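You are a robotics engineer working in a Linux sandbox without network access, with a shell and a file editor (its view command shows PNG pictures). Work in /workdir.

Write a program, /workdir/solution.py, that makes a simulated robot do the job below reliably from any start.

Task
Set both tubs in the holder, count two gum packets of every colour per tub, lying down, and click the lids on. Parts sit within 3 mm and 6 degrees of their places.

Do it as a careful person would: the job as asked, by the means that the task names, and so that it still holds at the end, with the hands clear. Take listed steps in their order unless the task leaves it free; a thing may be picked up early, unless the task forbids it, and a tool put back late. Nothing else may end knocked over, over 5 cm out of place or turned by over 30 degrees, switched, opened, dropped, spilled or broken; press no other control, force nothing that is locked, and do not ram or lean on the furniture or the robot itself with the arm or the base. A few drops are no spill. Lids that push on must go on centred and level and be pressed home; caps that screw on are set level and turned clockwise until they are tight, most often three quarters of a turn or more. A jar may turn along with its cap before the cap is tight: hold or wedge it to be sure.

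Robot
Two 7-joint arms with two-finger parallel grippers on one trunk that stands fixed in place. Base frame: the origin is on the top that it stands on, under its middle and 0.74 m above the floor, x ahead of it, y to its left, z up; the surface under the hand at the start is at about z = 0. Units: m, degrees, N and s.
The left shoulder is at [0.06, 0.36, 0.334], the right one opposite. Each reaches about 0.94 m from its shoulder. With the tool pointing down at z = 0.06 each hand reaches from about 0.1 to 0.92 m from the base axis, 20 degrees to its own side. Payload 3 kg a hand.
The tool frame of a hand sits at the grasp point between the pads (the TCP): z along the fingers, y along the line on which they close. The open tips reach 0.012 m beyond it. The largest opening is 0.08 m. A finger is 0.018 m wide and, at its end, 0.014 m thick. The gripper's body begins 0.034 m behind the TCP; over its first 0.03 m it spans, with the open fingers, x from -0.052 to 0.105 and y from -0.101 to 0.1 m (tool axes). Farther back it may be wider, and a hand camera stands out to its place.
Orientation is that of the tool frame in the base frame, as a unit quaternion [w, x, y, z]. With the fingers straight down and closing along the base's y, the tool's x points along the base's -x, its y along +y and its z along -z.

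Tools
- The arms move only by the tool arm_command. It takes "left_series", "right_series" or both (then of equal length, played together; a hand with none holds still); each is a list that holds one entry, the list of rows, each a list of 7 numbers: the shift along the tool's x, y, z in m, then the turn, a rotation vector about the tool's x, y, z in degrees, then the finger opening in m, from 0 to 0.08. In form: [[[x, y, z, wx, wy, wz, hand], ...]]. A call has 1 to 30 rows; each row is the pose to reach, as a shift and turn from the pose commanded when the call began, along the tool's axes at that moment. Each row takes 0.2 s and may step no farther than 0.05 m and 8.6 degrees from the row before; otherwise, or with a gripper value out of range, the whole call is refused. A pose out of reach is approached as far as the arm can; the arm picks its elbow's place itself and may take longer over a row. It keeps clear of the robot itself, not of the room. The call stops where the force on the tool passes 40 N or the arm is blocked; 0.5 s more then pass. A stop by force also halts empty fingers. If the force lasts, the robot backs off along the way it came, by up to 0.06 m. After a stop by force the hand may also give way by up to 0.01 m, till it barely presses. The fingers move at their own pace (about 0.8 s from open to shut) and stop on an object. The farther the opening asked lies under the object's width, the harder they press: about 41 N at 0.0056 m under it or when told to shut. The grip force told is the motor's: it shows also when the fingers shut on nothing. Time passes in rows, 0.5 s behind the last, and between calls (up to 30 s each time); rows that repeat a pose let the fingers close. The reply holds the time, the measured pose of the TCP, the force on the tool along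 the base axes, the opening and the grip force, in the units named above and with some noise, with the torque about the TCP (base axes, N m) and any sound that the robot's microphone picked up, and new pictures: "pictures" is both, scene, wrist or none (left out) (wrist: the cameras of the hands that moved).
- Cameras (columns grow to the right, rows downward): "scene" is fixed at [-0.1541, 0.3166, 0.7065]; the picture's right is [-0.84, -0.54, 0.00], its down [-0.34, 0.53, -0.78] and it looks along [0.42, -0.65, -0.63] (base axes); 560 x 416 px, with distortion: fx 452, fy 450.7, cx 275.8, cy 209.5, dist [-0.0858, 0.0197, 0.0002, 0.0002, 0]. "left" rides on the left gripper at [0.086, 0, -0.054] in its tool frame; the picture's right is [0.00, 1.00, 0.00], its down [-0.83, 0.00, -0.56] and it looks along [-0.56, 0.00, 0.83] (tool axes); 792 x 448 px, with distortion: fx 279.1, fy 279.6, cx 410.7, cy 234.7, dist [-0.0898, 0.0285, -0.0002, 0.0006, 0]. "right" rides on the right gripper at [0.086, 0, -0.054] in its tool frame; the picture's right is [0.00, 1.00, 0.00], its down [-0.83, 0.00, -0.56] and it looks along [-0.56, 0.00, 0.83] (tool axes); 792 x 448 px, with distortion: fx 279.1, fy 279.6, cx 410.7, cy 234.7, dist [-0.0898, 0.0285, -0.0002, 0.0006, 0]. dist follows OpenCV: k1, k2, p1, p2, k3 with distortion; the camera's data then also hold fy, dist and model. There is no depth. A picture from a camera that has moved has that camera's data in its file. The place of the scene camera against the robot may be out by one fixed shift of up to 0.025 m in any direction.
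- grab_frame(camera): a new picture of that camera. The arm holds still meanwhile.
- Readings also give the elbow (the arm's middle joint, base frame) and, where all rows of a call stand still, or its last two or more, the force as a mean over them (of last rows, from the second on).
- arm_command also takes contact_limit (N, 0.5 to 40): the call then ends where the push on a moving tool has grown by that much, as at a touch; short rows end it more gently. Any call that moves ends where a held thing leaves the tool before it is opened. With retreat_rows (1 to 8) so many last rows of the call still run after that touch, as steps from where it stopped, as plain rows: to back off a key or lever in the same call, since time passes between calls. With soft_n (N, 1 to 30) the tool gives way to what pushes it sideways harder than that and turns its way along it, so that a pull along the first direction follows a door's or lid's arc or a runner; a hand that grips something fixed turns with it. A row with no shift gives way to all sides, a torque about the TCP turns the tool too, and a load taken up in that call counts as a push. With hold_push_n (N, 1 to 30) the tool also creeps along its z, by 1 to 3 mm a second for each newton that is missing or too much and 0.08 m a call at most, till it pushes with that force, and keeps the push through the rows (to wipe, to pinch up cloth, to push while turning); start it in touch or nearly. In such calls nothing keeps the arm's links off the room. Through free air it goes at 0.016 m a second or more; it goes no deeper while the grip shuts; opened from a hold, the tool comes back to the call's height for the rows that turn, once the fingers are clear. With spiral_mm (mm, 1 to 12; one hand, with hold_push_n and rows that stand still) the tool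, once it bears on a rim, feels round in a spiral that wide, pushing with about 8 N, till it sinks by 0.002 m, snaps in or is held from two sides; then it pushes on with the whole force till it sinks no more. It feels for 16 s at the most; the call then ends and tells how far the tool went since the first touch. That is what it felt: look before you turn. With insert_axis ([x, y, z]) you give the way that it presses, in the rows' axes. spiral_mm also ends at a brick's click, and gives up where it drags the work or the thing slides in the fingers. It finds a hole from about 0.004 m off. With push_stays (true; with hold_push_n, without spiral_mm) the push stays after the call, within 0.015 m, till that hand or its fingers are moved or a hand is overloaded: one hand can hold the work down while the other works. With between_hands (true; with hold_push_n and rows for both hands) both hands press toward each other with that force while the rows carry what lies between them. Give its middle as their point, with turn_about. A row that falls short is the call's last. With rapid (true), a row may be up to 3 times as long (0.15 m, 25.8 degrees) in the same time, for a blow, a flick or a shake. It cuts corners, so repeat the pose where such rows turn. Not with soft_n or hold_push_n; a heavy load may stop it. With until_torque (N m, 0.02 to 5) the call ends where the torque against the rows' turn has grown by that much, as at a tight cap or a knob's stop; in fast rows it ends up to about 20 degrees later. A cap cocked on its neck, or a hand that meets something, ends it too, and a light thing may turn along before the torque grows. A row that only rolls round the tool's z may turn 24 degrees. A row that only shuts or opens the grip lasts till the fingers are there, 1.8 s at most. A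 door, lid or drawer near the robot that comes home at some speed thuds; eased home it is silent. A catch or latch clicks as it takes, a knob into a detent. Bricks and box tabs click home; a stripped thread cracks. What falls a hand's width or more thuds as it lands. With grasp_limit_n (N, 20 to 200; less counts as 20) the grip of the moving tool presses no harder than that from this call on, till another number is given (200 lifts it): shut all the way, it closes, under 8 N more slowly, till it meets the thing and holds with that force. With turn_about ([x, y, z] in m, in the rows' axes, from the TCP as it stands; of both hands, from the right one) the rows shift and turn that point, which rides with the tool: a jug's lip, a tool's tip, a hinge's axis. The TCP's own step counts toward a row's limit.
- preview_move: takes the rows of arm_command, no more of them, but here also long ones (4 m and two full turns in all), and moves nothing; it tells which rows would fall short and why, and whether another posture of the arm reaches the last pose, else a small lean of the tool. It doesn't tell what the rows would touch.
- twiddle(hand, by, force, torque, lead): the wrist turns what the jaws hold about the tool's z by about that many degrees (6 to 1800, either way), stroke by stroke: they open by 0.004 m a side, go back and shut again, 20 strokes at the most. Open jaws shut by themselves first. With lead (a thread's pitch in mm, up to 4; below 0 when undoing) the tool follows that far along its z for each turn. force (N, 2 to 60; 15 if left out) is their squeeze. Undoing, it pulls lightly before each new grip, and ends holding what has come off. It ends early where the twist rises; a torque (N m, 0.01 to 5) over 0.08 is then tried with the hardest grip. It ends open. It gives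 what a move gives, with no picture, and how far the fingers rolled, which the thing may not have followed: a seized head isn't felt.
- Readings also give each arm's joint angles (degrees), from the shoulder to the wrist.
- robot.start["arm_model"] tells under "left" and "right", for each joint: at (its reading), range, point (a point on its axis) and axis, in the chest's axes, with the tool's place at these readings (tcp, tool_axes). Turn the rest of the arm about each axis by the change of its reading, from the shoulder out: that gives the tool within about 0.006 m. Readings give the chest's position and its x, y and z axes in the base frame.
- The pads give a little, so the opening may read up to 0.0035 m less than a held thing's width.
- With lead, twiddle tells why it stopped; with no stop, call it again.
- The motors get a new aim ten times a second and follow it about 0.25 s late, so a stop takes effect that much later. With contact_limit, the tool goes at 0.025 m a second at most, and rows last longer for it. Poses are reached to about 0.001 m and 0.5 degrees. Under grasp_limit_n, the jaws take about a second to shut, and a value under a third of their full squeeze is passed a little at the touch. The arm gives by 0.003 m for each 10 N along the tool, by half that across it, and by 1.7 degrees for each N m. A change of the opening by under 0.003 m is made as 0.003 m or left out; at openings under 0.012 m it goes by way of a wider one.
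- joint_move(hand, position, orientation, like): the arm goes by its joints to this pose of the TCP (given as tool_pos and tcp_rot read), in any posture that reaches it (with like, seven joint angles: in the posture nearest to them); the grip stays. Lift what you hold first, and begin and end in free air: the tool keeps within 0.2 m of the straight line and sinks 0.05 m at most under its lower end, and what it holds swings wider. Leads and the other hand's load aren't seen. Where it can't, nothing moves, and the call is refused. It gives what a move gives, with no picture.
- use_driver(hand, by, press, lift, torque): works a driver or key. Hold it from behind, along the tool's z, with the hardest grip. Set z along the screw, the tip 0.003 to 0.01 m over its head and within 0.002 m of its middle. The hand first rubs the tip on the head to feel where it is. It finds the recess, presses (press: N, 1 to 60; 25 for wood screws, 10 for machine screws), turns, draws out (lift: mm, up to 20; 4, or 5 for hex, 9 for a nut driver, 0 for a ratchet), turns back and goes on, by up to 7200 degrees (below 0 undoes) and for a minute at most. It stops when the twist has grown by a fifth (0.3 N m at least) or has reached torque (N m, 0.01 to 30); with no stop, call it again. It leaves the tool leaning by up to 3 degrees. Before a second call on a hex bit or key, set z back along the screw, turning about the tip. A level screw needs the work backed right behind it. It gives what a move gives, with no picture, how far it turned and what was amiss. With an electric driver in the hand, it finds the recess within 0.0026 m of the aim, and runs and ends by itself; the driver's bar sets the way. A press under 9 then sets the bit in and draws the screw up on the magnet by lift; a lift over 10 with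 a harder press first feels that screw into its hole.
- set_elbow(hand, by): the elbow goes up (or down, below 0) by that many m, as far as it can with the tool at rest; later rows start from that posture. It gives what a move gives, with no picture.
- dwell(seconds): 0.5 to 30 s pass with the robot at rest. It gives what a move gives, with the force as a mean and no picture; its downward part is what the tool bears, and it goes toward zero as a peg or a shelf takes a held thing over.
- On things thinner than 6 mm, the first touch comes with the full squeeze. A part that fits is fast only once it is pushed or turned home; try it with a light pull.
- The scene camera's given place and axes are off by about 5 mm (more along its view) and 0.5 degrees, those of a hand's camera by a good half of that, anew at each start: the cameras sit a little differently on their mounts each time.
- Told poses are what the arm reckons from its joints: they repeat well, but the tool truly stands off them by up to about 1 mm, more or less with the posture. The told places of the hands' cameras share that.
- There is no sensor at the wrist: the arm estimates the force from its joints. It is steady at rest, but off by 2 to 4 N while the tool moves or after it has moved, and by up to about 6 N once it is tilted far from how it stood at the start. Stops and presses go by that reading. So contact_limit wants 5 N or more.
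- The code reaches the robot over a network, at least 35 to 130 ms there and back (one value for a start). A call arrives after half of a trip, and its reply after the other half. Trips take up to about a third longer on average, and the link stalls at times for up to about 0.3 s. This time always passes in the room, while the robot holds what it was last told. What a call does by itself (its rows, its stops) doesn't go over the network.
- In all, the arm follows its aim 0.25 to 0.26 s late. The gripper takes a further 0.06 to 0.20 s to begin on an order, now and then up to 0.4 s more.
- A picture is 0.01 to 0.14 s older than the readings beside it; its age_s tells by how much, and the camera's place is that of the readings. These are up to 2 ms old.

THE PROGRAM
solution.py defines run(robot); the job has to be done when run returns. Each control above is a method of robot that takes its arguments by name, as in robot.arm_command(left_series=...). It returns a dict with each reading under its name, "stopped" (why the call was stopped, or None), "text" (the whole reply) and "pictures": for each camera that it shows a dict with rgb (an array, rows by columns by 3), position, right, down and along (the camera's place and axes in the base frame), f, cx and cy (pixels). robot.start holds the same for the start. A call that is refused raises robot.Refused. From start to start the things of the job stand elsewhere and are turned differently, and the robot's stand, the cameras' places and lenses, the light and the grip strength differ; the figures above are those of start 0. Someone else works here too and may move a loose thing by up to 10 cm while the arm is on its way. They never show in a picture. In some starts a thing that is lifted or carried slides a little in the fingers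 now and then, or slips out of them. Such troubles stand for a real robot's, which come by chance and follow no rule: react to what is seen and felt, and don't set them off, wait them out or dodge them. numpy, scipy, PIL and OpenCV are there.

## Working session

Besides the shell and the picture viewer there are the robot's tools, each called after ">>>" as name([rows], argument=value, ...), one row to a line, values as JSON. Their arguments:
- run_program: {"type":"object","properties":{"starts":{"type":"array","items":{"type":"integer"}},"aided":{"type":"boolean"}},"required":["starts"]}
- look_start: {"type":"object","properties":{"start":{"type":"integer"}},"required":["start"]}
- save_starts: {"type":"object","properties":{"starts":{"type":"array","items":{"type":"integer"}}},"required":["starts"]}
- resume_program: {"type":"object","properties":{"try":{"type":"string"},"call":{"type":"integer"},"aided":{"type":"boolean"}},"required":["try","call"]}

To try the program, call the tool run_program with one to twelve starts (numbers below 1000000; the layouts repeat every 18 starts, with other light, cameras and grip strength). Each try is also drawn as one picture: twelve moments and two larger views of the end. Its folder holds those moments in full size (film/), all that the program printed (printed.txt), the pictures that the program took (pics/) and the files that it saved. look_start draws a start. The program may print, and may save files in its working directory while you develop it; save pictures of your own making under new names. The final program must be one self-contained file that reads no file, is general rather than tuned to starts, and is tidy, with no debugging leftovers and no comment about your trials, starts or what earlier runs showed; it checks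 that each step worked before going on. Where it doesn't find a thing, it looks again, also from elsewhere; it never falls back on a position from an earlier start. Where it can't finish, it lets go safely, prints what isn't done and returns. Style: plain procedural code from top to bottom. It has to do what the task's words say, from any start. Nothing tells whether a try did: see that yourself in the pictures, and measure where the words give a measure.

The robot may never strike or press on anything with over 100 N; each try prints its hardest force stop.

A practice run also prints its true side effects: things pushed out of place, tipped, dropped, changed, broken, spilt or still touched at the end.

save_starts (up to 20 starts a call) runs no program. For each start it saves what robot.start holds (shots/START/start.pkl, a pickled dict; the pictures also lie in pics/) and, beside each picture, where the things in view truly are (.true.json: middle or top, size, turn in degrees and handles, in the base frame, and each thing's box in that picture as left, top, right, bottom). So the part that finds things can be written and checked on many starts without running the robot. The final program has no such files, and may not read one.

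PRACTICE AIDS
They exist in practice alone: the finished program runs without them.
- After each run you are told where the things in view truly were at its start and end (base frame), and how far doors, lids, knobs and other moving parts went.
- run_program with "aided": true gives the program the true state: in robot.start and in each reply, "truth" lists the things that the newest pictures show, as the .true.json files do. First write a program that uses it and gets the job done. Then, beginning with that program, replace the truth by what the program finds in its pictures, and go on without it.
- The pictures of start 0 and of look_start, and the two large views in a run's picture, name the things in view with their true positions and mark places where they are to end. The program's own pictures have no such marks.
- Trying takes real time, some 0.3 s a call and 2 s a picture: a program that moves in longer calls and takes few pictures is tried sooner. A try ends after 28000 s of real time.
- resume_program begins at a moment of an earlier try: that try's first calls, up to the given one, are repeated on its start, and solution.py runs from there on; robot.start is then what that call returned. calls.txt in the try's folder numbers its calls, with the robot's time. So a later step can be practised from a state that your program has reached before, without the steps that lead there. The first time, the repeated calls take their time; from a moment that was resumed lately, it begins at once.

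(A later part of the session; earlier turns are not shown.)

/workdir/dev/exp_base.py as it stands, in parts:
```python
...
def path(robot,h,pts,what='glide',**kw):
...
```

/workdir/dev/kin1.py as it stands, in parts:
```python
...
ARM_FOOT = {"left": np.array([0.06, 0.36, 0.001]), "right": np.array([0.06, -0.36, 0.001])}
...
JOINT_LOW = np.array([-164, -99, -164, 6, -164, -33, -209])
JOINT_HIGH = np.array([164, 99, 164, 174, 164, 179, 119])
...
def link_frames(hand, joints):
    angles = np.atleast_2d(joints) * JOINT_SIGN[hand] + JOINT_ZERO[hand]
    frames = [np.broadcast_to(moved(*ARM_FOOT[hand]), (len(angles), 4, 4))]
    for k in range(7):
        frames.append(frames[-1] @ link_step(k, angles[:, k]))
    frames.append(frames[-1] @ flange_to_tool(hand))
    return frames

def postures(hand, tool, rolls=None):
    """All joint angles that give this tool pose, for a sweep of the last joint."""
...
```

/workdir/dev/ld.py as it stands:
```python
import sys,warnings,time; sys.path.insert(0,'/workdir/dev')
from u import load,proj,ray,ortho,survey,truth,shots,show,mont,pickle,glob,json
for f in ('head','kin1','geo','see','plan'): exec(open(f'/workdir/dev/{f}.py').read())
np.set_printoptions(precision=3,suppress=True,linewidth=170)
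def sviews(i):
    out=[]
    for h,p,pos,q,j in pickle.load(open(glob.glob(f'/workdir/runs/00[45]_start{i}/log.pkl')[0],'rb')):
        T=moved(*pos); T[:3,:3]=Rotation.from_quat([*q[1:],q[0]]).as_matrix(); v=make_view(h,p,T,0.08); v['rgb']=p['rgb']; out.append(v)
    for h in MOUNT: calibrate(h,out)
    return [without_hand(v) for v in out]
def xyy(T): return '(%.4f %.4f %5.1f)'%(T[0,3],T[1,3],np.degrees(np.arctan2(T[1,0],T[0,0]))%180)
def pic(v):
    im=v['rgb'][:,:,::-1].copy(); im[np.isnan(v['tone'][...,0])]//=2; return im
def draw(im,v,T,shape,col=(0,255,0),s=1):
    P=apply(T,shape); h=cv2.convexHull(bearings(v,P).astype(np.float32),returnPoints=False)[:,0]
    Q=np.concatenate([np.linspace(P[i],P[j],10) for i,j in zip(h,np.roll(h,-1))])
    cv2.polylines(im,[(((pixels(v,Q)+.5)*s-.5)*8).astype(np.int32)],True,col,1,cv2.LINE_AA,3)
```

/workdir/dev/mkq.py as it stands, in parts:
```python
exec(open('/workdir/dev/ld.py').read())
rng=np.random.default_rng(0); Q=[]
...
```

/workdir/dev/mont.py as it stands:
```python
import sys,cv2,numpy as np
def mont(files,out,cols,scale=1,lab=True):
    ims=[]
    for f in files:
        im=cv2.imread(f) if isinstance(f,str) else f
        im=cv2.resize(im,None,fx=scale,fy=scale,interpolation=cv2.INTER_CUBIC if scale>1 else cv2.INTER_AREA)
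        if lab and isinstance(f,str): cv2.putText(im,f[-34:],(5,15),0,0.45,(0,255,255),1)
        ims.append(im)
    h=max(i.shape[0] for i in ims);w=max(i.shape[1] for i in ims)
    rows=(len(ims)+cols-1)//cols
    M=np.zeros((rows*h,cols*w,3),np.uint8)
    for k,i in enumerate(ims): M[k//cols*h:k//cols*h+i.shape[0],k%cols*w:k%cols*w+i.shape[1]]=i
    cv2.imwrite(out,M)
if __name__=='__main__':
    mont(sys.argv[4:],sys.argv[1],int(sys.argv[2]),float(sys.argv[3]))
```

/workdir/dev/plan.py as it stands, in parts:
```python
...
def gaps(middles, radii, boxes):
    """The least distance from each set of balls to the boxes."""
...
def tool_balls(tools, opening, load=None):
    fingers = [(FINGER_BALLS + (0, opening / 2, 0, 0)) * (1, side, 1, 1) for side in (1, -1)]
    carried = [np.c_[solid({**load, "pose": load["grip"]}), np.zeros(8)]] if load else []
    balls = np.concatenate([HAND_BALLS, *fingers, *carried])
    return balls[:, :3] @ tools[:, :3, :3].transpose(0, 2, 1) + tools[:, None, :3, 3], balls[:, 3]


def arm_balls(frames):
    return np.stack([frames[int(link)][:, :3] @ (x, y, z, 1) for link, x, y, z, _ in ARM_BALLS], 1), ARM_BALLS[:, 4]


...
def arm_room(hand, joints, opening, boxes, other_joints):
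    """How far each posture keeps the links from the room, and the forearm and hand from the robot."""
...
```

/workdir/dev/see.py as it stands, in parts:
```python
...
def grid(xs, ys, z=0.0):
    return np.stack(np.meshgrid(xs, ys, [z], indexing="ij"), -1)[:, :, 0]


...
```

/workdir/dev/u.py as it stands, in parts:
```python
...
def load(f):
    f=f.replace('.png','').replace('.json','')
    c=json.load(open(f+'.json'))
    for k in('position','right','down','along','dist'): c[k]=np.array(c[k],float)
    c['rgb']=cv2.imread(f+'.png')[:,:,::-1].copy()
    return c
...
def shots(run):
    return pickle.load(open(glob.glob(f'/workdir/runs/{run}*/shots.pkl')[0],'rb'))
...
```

```bash
cd /workdir && cat runs/010_start5/log.txt; python3 - <<'E'
import pickle,glob,re,collections
R=sum([pickle.load(open(f,'rb')) for f in glob.glob('runs/010_*/q.pkl')],[])
c=collections.Counter(re.sub(r'-?\d+\.?\d*','#',r[2]) for r in R)
for k,v in c.most_common(14): print(v,k[:520],'\n')
print(len(c))
E
```

```text
[-79.9, -17.0, -0.2, 138.0, 0.0, 59.1, -60.0] 5.5
[-79.4, -17.0, -0.7, 138.1, 0.0, 59.0, -60.2] 8.7
234 right hand would fall short: row # (row #: joint #, # at its end (# is at the shoulder); short by # m and # degrees; another posture of the arm reaches the last pose) 

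234 left hand would fall short: row # (row #: joint #, # at its end (# is at the shoulder); short by # m and # degrees; another posture of the arm reaches the last pose) 

167 right hand would fall short: row # (row #: joint #, # at its end (# is at the shoulder); short by # m and # degrees; no clear posture reaches the last pose from here; it does with the tool turned by [#, #, #] degrees about the base axes) 

163 left hand would fall short: row # (row #: joint #, # at its end (# is at the shoulder); short by # m and # degrees; no clear posture reaches the last pose from here; it does with the tool turned by [#, #, #] degrees about the base axes) 

87 left hand would fall short: row # (row #: the arm would meet the robot's body; short by # m and # degrees; another posture of the arm reaches the last pose) 

85 right hand would fall short: row # (row #: joint #, # at its end (# is at the shoulder); short by # m and # degrees; no clear posture reaches the last pose from here) 

78 left hand would fall short: row # (row #: joint #, # at its end (# is at the shoulder); short by # m and # degrees; no clear posture reaches the last pose from here) 

72 right hand would fall short: row # (row #: the arm would meet the robot's body; short by # m and # degrees; another posture of the arm reaches the last pose) 

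63 right hand would fall short: row # (row #: joint # at its end (# is at the shoulder); short by # m and # degrees; no clear posture reaches the last pose from here; it does with the tool turned by [#, #, #] degrees about the base axes) 

56 left hand would fall short: row # (row #: the arm would meet the robot's body; short by # m and # degrees; no clear posture reaches the last pose from here; it does with the tool turned by [#, #, #] degrees about the base axes) 

52 right hand would fall short: row # (row #: the arm would meet the robot's body; short by # m and # degrees; no clear posture reaches the last pose from here; it does with the tool turned by [#, #, #] degrees about the base axes) 

46 left hand would fall short: row # (row #: joint # at its end (# is at the shoulder); short by # m and # degrees; no clear posture reaches the last pose from here; it does with the tool turned by [#, #, #] degrees about the base axes) 

39 left hand would fall short: row # (row #: joint # at its end (# is at the shoulder); short by # m and # degrees; another posture of the arm reaches the last pose) 

37 right hand would fall short: row # (row #: joint # at its end (# is at the shoulder); short by # m and # degrees; another posture of the arm reaches the last pose) 

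23
```

```bash
cd /workdir && cat > dev/t5.py <<'E'
exec(open('/workdir/dev/ld.py').read())
R=sum([pickle.load(open(f,'rb')) for f in glob.glob('runs/010_*/q.pkl')],[])
import collections,re
print(collections.Counter(re.sub(r'-?\d+\.?\d*','#',r[2])[:150] for r in R if 'posture' not in r[2]))
D=[]
for h,T,txt,t in R:
    ok='no clear' not in txt
    P=postures(h,T); sl=np.minimum(P-JOINT_LOW,JOINT_HIGH-P).min(1)
    p=T[:2,3]; g=int(np.argmin([np.linalg.norm(p-ARM_FOOT[h][:2]),np.linalg.norm(p-ARM_FOOT[OTHER[h]][:2]),np.linalg.norm(p)]))
    room=arm_room(h,P,0.028,[],PARKED[OTHER[h]])+SELF_MARGIN
    tg=gaps(*tool_balls(T[None],0.028),ROBOT_BOXES)[0]
    D.append((g,ok,tg,room.max(),sl.max(),len(P)))
D=np.array(D)
for g,n in enumerate(('own','other','pole')):
    d=D[D[:,0]==g]; m=np.minimum(d[:,2],d[:,3])
    print(n,' '.join('%d:%d/%d'%(lo,d[(m*1000>=lo)&(m*1000<lo+5),1].sum(),((m*1000>=lo)&(m*1000<lo+5)).sum()) for lo in range(-30,60,5)))
d=D[(D[:,0]==0)&(np.minimum(D[:,2],D[:,3])>0.025)]
print(' '.join('%d:%d/%d'%(lo,d[(d[:,4]>=lo)&(d[:,4]<lo+2),1].sum(),((d[:,4]>=lo)&(d[:,4]<lo+2)).sum()) for lo in range(0,30,2)))
E
python3 dev/t5.py
```

```text
Counter({'every row is in reach': 9})
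own -30:0/0 -25:0/1 -20:0/51 -15:0/72 -10:12/74 -5:6/76 0:8/67 5:8/67 10:13/55 15:19/43 20:22/46 25:31/49 30:30/35 35:19/22 40:23/23 45:13/13 50:9/9 55:5/5
other -30:0/13 -25:0/11 -20:0/23 -15:0/22 -10:0/29 -5:1/20 0:4/24 5:1/26 10:9/31 15:11/21 20:9/20 25:12/15 30:16/21 35:15/16 40:8/8 45:18/18 50:8/10 55:5/5
pole -30:0/0 -25:2/2 -20:21/24 -15:20/24 -10:21/23 -5:18/22 0:25/28 5:37/44 10:29/32 15:28/34 20:30/30 25:34/36 30:30/33 35:32/32 40:21/22 45:14/15 50:9/9 55:5/5
0:6/6 2:4/6 4:5/8 6:17/19 8:18/21 10:15/20 12:22/27 14:30/33 16:11/13 18:2/3 20:0/0 22:0/0 24:0/0 26:0/0 28:0/0
```

```bash
cd /workdir && cat > dev/t6.py <<'E'
exec(open('/workdir/dev/ld.py').read())
from scipy.optimize import minimize
R=sum([pickle.load(open(f,'rb')) for f in glob.glob('runs/010_*/q.pkl')],[])
D=[]
for h,T,txt,t in R:
    p=T[:2,3]; g=int(np.argmin([np.linalg.norm(p-ARM_FOOT[h][:2]),np.linalg.norm(p-ARM_FOOT[OTHER[h]][:2]),np.linalg.norm(p)]))
    if g==2: continue
    T=T.copy(); T[:2,3]-=ARM_FOOT[h if g==0 else OTHER[h]][:2]; D.append((g,'no clear' not in txt,T,h))
Ts=np.array([d[2] for d in D]); ok=np.array([d[1] for d in D]); G=np.array([d[0] for d in D])
import matplotlib; matplotlib.use('Agg'); import matplotlib.pyplot as plt
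fig,ax=plt.subplots(2,3,figsize=(17,11))
groups={'camera':np.array([(0.086,0,-0.054)]),'hand':np.array([(0,y,z) for y in np.linspace(-.08,.08,9) for z in(-.055,-.08)]),'tcp':np.array([(0,0,0)])}
for k,(n,P) in enumerate(groups.items()):
    W=P@Ts[:,:3,:3].transpose(0,2,1)+Ts[:,None,:3,3]; j=np.hypot(W[...,0],W[...,1]).argmin(1); W=W[np.arange(len(W)),j]
    ax[0,k].scatter(W[~ok,1],W[~ok,0],c='r',s=6); ax[0,k].scatter(W[ok,1],W[ok,0],c=np.where(G[ok]==0,'g','b'),s=10); ax[0,k].set_title(n); ax[0,k].axis([-.2,.2,-.08,.25]); ax[0,k].grid()
    r=np.hypot(W[:,0],W[:,1]); ax[1,k].scatter(r[~ok],W[~ok,2],c='r',s=6); ax[1,k].scatter(r[ok],W[ok,2],c=np.where(G[ok]==0,'g','b'),s=10); ax[1,k].axis([0.04,.22,0,.25]); ax[1,k].grid()
plt.tight_layout(); plt.savefig('v/a.png',dpi=80)
E
python3 dev/t6.py
```

```text
Traceback (most recent call last):
  File "/workdir/dev/t6.py", line 10, in <module>
    import matplotlib; matplotlib.use('Agg'); import matplotlib.pyplot as plt
    ^^^^^^^^^^^^^^^^^
ModuleNotFoundError: No module named 'matplotlib'
```

View /workdir/v/a.png

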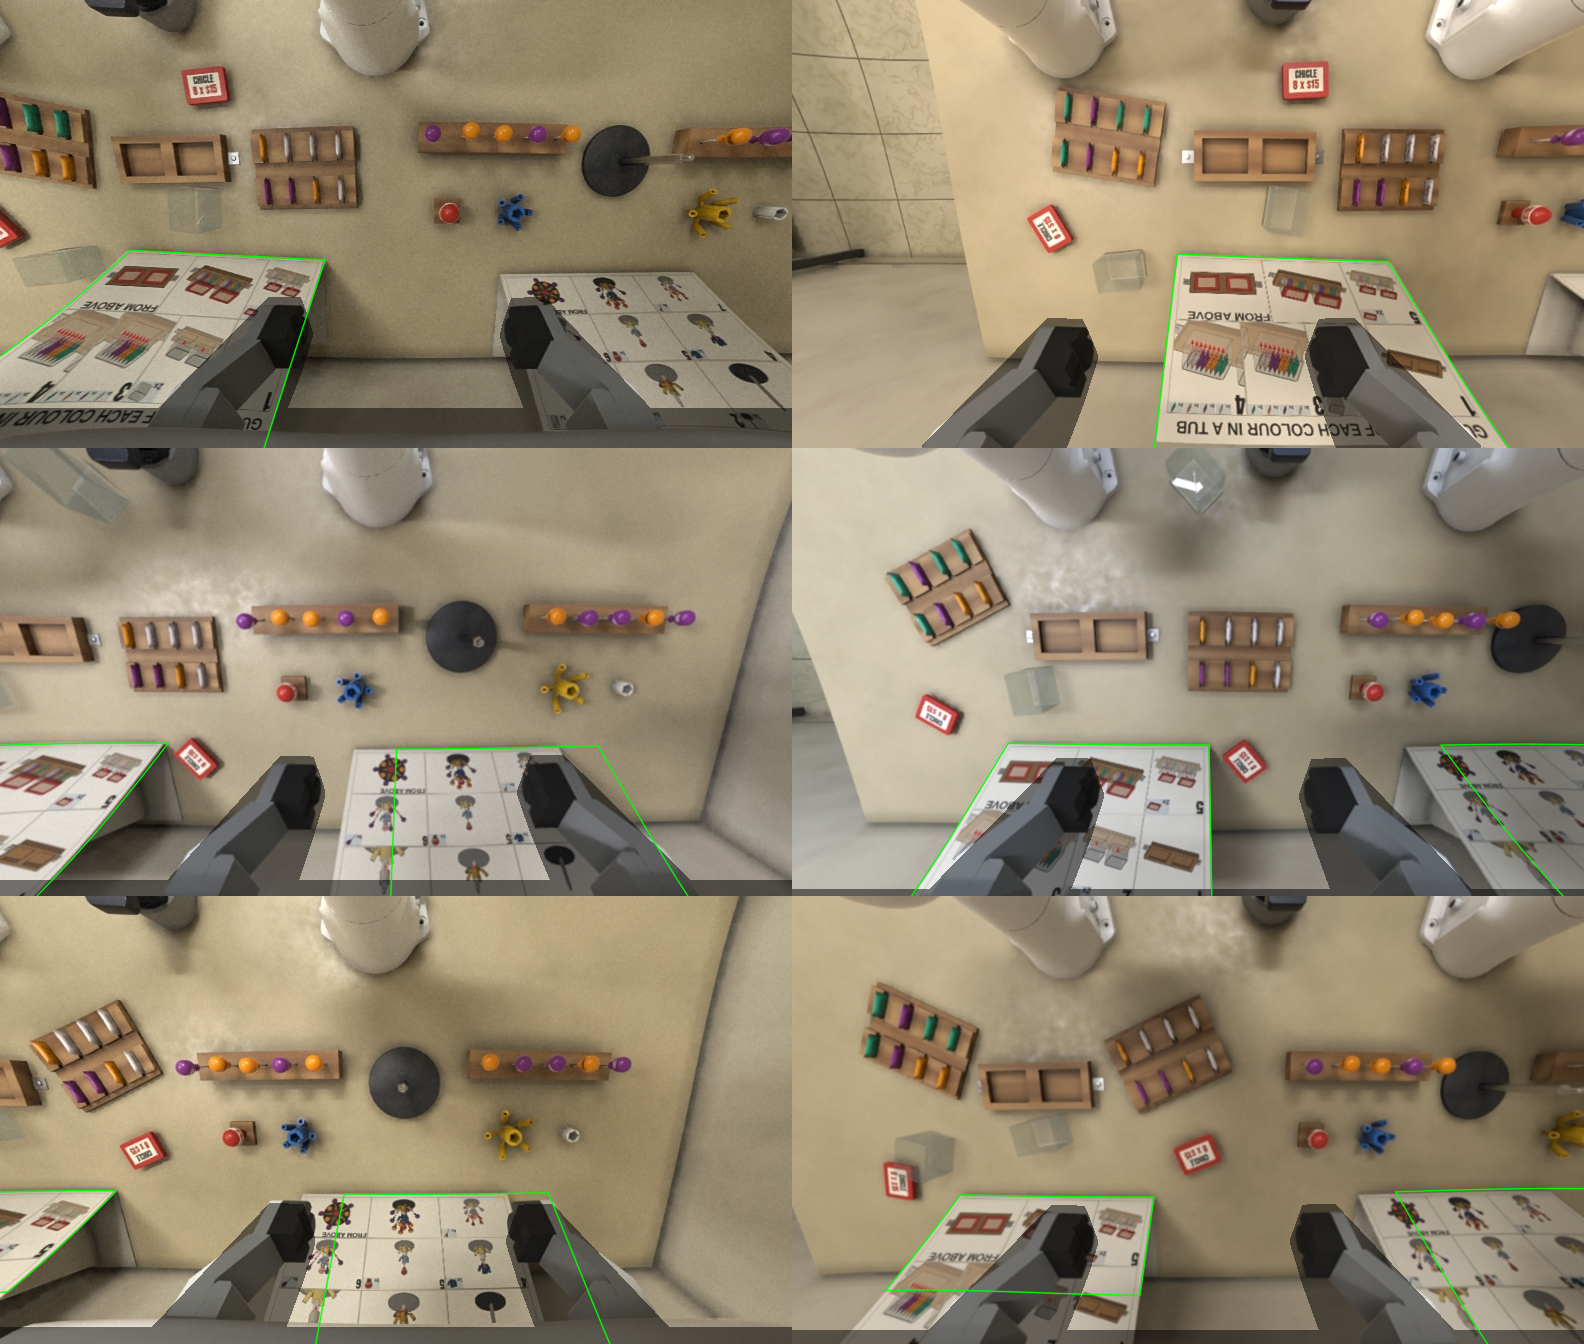

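```bash
cd /workdir && python3 - <<'E'
s=open('dev/t6.py').read()
s=s[:s.index('import matplotlib')]+'''
def sc(x,y,lim,name):
    im=np.full((330,440,3),255,np.uint8); f=lambda a,b:(int((a-lim[0])/(lim[1]-lim[0])*440),int(330-(b-lim[2])/(lim[3]-lim[2])*330))
    for g in np.arange(-.3,.31,.02):
        cv2.line(im,f(g,-1),f(g,1),(225,)*3); cv2.line(im,f(-1,g),f(1,g),(225,)*3)
        cv2.putText(im,'%d'%round(g*100),(f(g,0)[0],325),0,.3,(0,0,0)); cv2.putText(im,'%d'%round(g*100),(0,f(0,g)[1]),0,.3,(0,0,0))
    for k in np.argsort(ok): cv2.circle(im,f(x[k],y[k]),2,(0,0,255) if not ok[k] else ((0,160,0),(255,0,0))[G[k]],-1)
    cv2.putText(im,name,(30,15),0,.5,(0,0,0)); return im
groups={'camera':np.array([(0.086,0,-0.054)]),'hand':np.array([(0,y,z) for y in np.linspace(-.08,.08,9) for z in(-.055,-.08)]),'tcp':np.array([(0,0,0)])}
A=[];B=[]
for k,(n,P) in enumerate(groups.items()):
    W=P@Ts[:,:3,:3].transpose(0,2,1)+Ts[:,None,:3,3]; j=np.hypot(W[...,0],W[...,1]).argmin(1); W=W[np.arange(len(W)),j]
    A.append(sc(W[:,1],W[:,0],[-.2,.2,-.08,.22],n)); B.append(sc(np.hypot(W[:,0],W[:,1]),W[:,2],[.04,.22,0,.25],n))
mont(A+B,'v/a.png',3)
'''
open('dev/t6.py','w').write(s)
E
python3 dev/t6.py
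```

```text
(no output)
```

View /workdir/v/a.png

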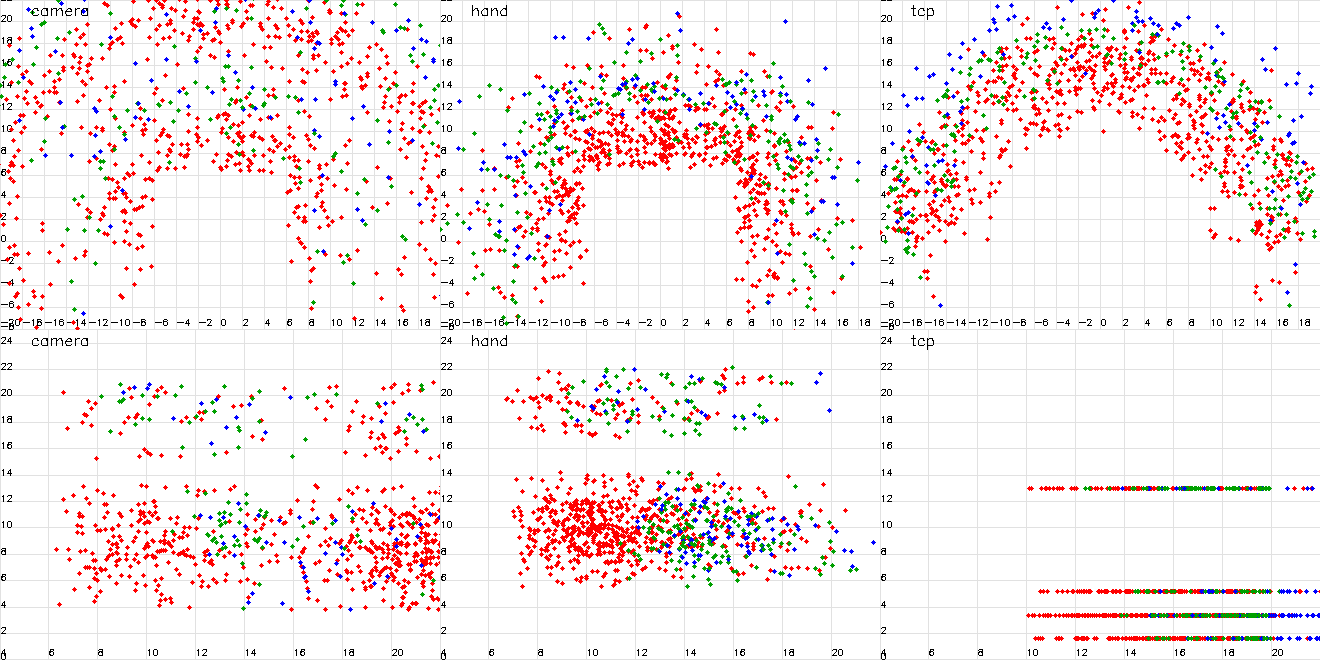

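```bash
cd /workdir && cat > dev/t7.py <<'E'
exec(open('/workdir/dev/ld.py').read())
from scipy.optimize import minimize
R=sum([pickle.load(open(f,'rb')) for f in glob.glob('runs/010_*/q.pkl')],[])
D=[]
def btw(a,ar,b,br): return (np.linalg.norm(a[:,:,None]-b[:,None],axis=-1)-ar[:,None]-br).min((1,2))
L=ARM_BALLS[:,0]
for h,T,txt,t in R:
    p=T[:2,3]; g=int(np.argmin([np.linalg.norm(p-ARM_FOOT[h][:2]),np.linalg.norm(p-ARM_FOOT[OTHER[h]][:2]),np.linalg.norm(p)]))
    if g==2: continue
    P=postures(h,T); F=link_frames(h,P); m,r=arm_balls(F); o,_=arm_balls(link_frames(OTHER[h],PARKED[OTHER[h]]))
    foot=ARM_FOOT[h if g==0 else OTHER[h]]
    col=np.array([[foot+(0,0,z) for z in(.17,.21,.25)]]); cr=np.full(3,.06)
    hb,hr=tool_balls(F[-1][:1],0.028)
    sel=(L>=6)|((L==5)&(ARM_BALLS[:,3]>-.12))
    own=np.minimum(btw(m[:,sel],r[sel],m[:,L<=2],r[L<=2]),btw(m[:,sel],r[sel],col,cr))
    oth=btw(m[:,L>=3],r[L>=3],o,r)
    T=T.copy(); T[:2,3]-=foot[:2]
    D.append((g,'no clear' not in txt,T,np.minimum(own,oth).max()))
Ts=np.array([d[2] for d in D]); ok=np.array([d[1] for d in D]); G=np.array([d[0] for d in D]); A=np.array([d[3] for d in D])
M,r=tool_balls(Ts,0.028); part=np.r_[[0]*30,[1]*12,2,3,3,[4]*12]
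def model(p):
    zs=np.array([0.01,.04,.07,.10,.13,.16,.19,.22]); c=np.c_[np.zeros((8,2)),zs]; c[:5,0]=p[8]/1000
    rad=np.r_[p[0],p[0],p[1],p[1],p[2],p[3],p[3],p[3]]/1000
    c=np.r_[c,[(-.07,0,.05)]]; rad=np.r_[rad,p[9]/1000]
    g=btw(M,r+np.array([p[4],0,p[5],p[5],p[10]])[part]/1000,c[None],rad)
    return np.minimum(g,A-np.where(G==0,p[6],p[7])/1000)*1000
def loss(p): return np.logaddexp(0,-model(p)*np.where(ok,1,-1)/2.5).clip(0,5).sum()+1e-3*((p-p0)**2).sum()
p0=np.array([90,88,80,70,0,5,10,10,0,90,0.]); p=minimize(loss,p0,method='Powell',options=dict(maxiter=8)).x
print(p.round(1)); m=model(p)
for g in(0,1): print(' '.join('%d:%d/%d'%(lo,ok[(G==g)&(m>=lo)&(m<lo+4)].sum(),((G==g)&(m>=lo)&(m<lo+4)).sum()) for lo in range(-24,32,4)))
E
python3 dev/t7.py
```

```text
[103.7  96.8  79.2  54.3   0.9   3.9  14.3  13.6   1.9  90.   21.8]
-24:0/53 -20:2/48 -16:1/45 -12:7/39 -8:4/36 -4:8/28 0:24/33 4:36/39 8:29/32 12:30/30 16:17/19 20:19/19 24:10/10 28:10/10
-24:0/18 -20:0/19 -16:0/19 -12:1/20 -8:2/13 -4:6/18 0:7/18 4:10/12 8:13/14 12:16/17 16:13/13 20:9/9 24:14/14 28:4/4
```

```bash
cd /workdir && python3 - <<'E'
import sys; sys.path.insert(0,'dev')
from u import *
A=shots('009_start41'); B=shots('006'); print([(k,s[0]) for k,s in enumerate(B)][:20]); print([(k,s[0]) for k,s in enumerate(A)][14:])
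g=lambda s:s[2]['rgb'][:,:,::-1].copy()
mont([g(A[0]),g(A[12]),g(A[15]),g(A[19]),g(B[2]),g(B[3]),g(B[4]),g(A[16])],'v/a.png',2)
E
```

```text
[(0, 'tub hover'), (1, 'tub hover low'), (2, 'tub closed'), (3, 'tub held'), (4, 'tub over pocket'), (5, 'tub in'), (6, 'tub set'), (7, 'tub hover'), (8, 'tub hover low'), (9, 'tub closed'), (10, 'tub held'), (11, 'tub over pocket'), (12, 'tub in'), (13, 'tub set'), (14, 'packet hover'), (15, 'packet closed'), (16, 'packet held'), (17, 'packet low'), (18, 'packet in'), (19, 'packet hover')]
[(14, 'over'), (15, 'in'), (16, 'lid hover'), (17, 'lid closed'), (18, 'lid held'), (19, 'lid over'), (20, 'lid touch'), (21, 'lid pressed'), (22, 'lid pulled'), (23, 'lid on'), (24, 'lid hover'), (25, 'lid closed'), (26, 'lid held'), (27, 'lid over'), (28, 'lid touch'), (29, 'lid loose'), (30, 'lid pressed'), (31, 'lid on'), (32, 'side')]
```

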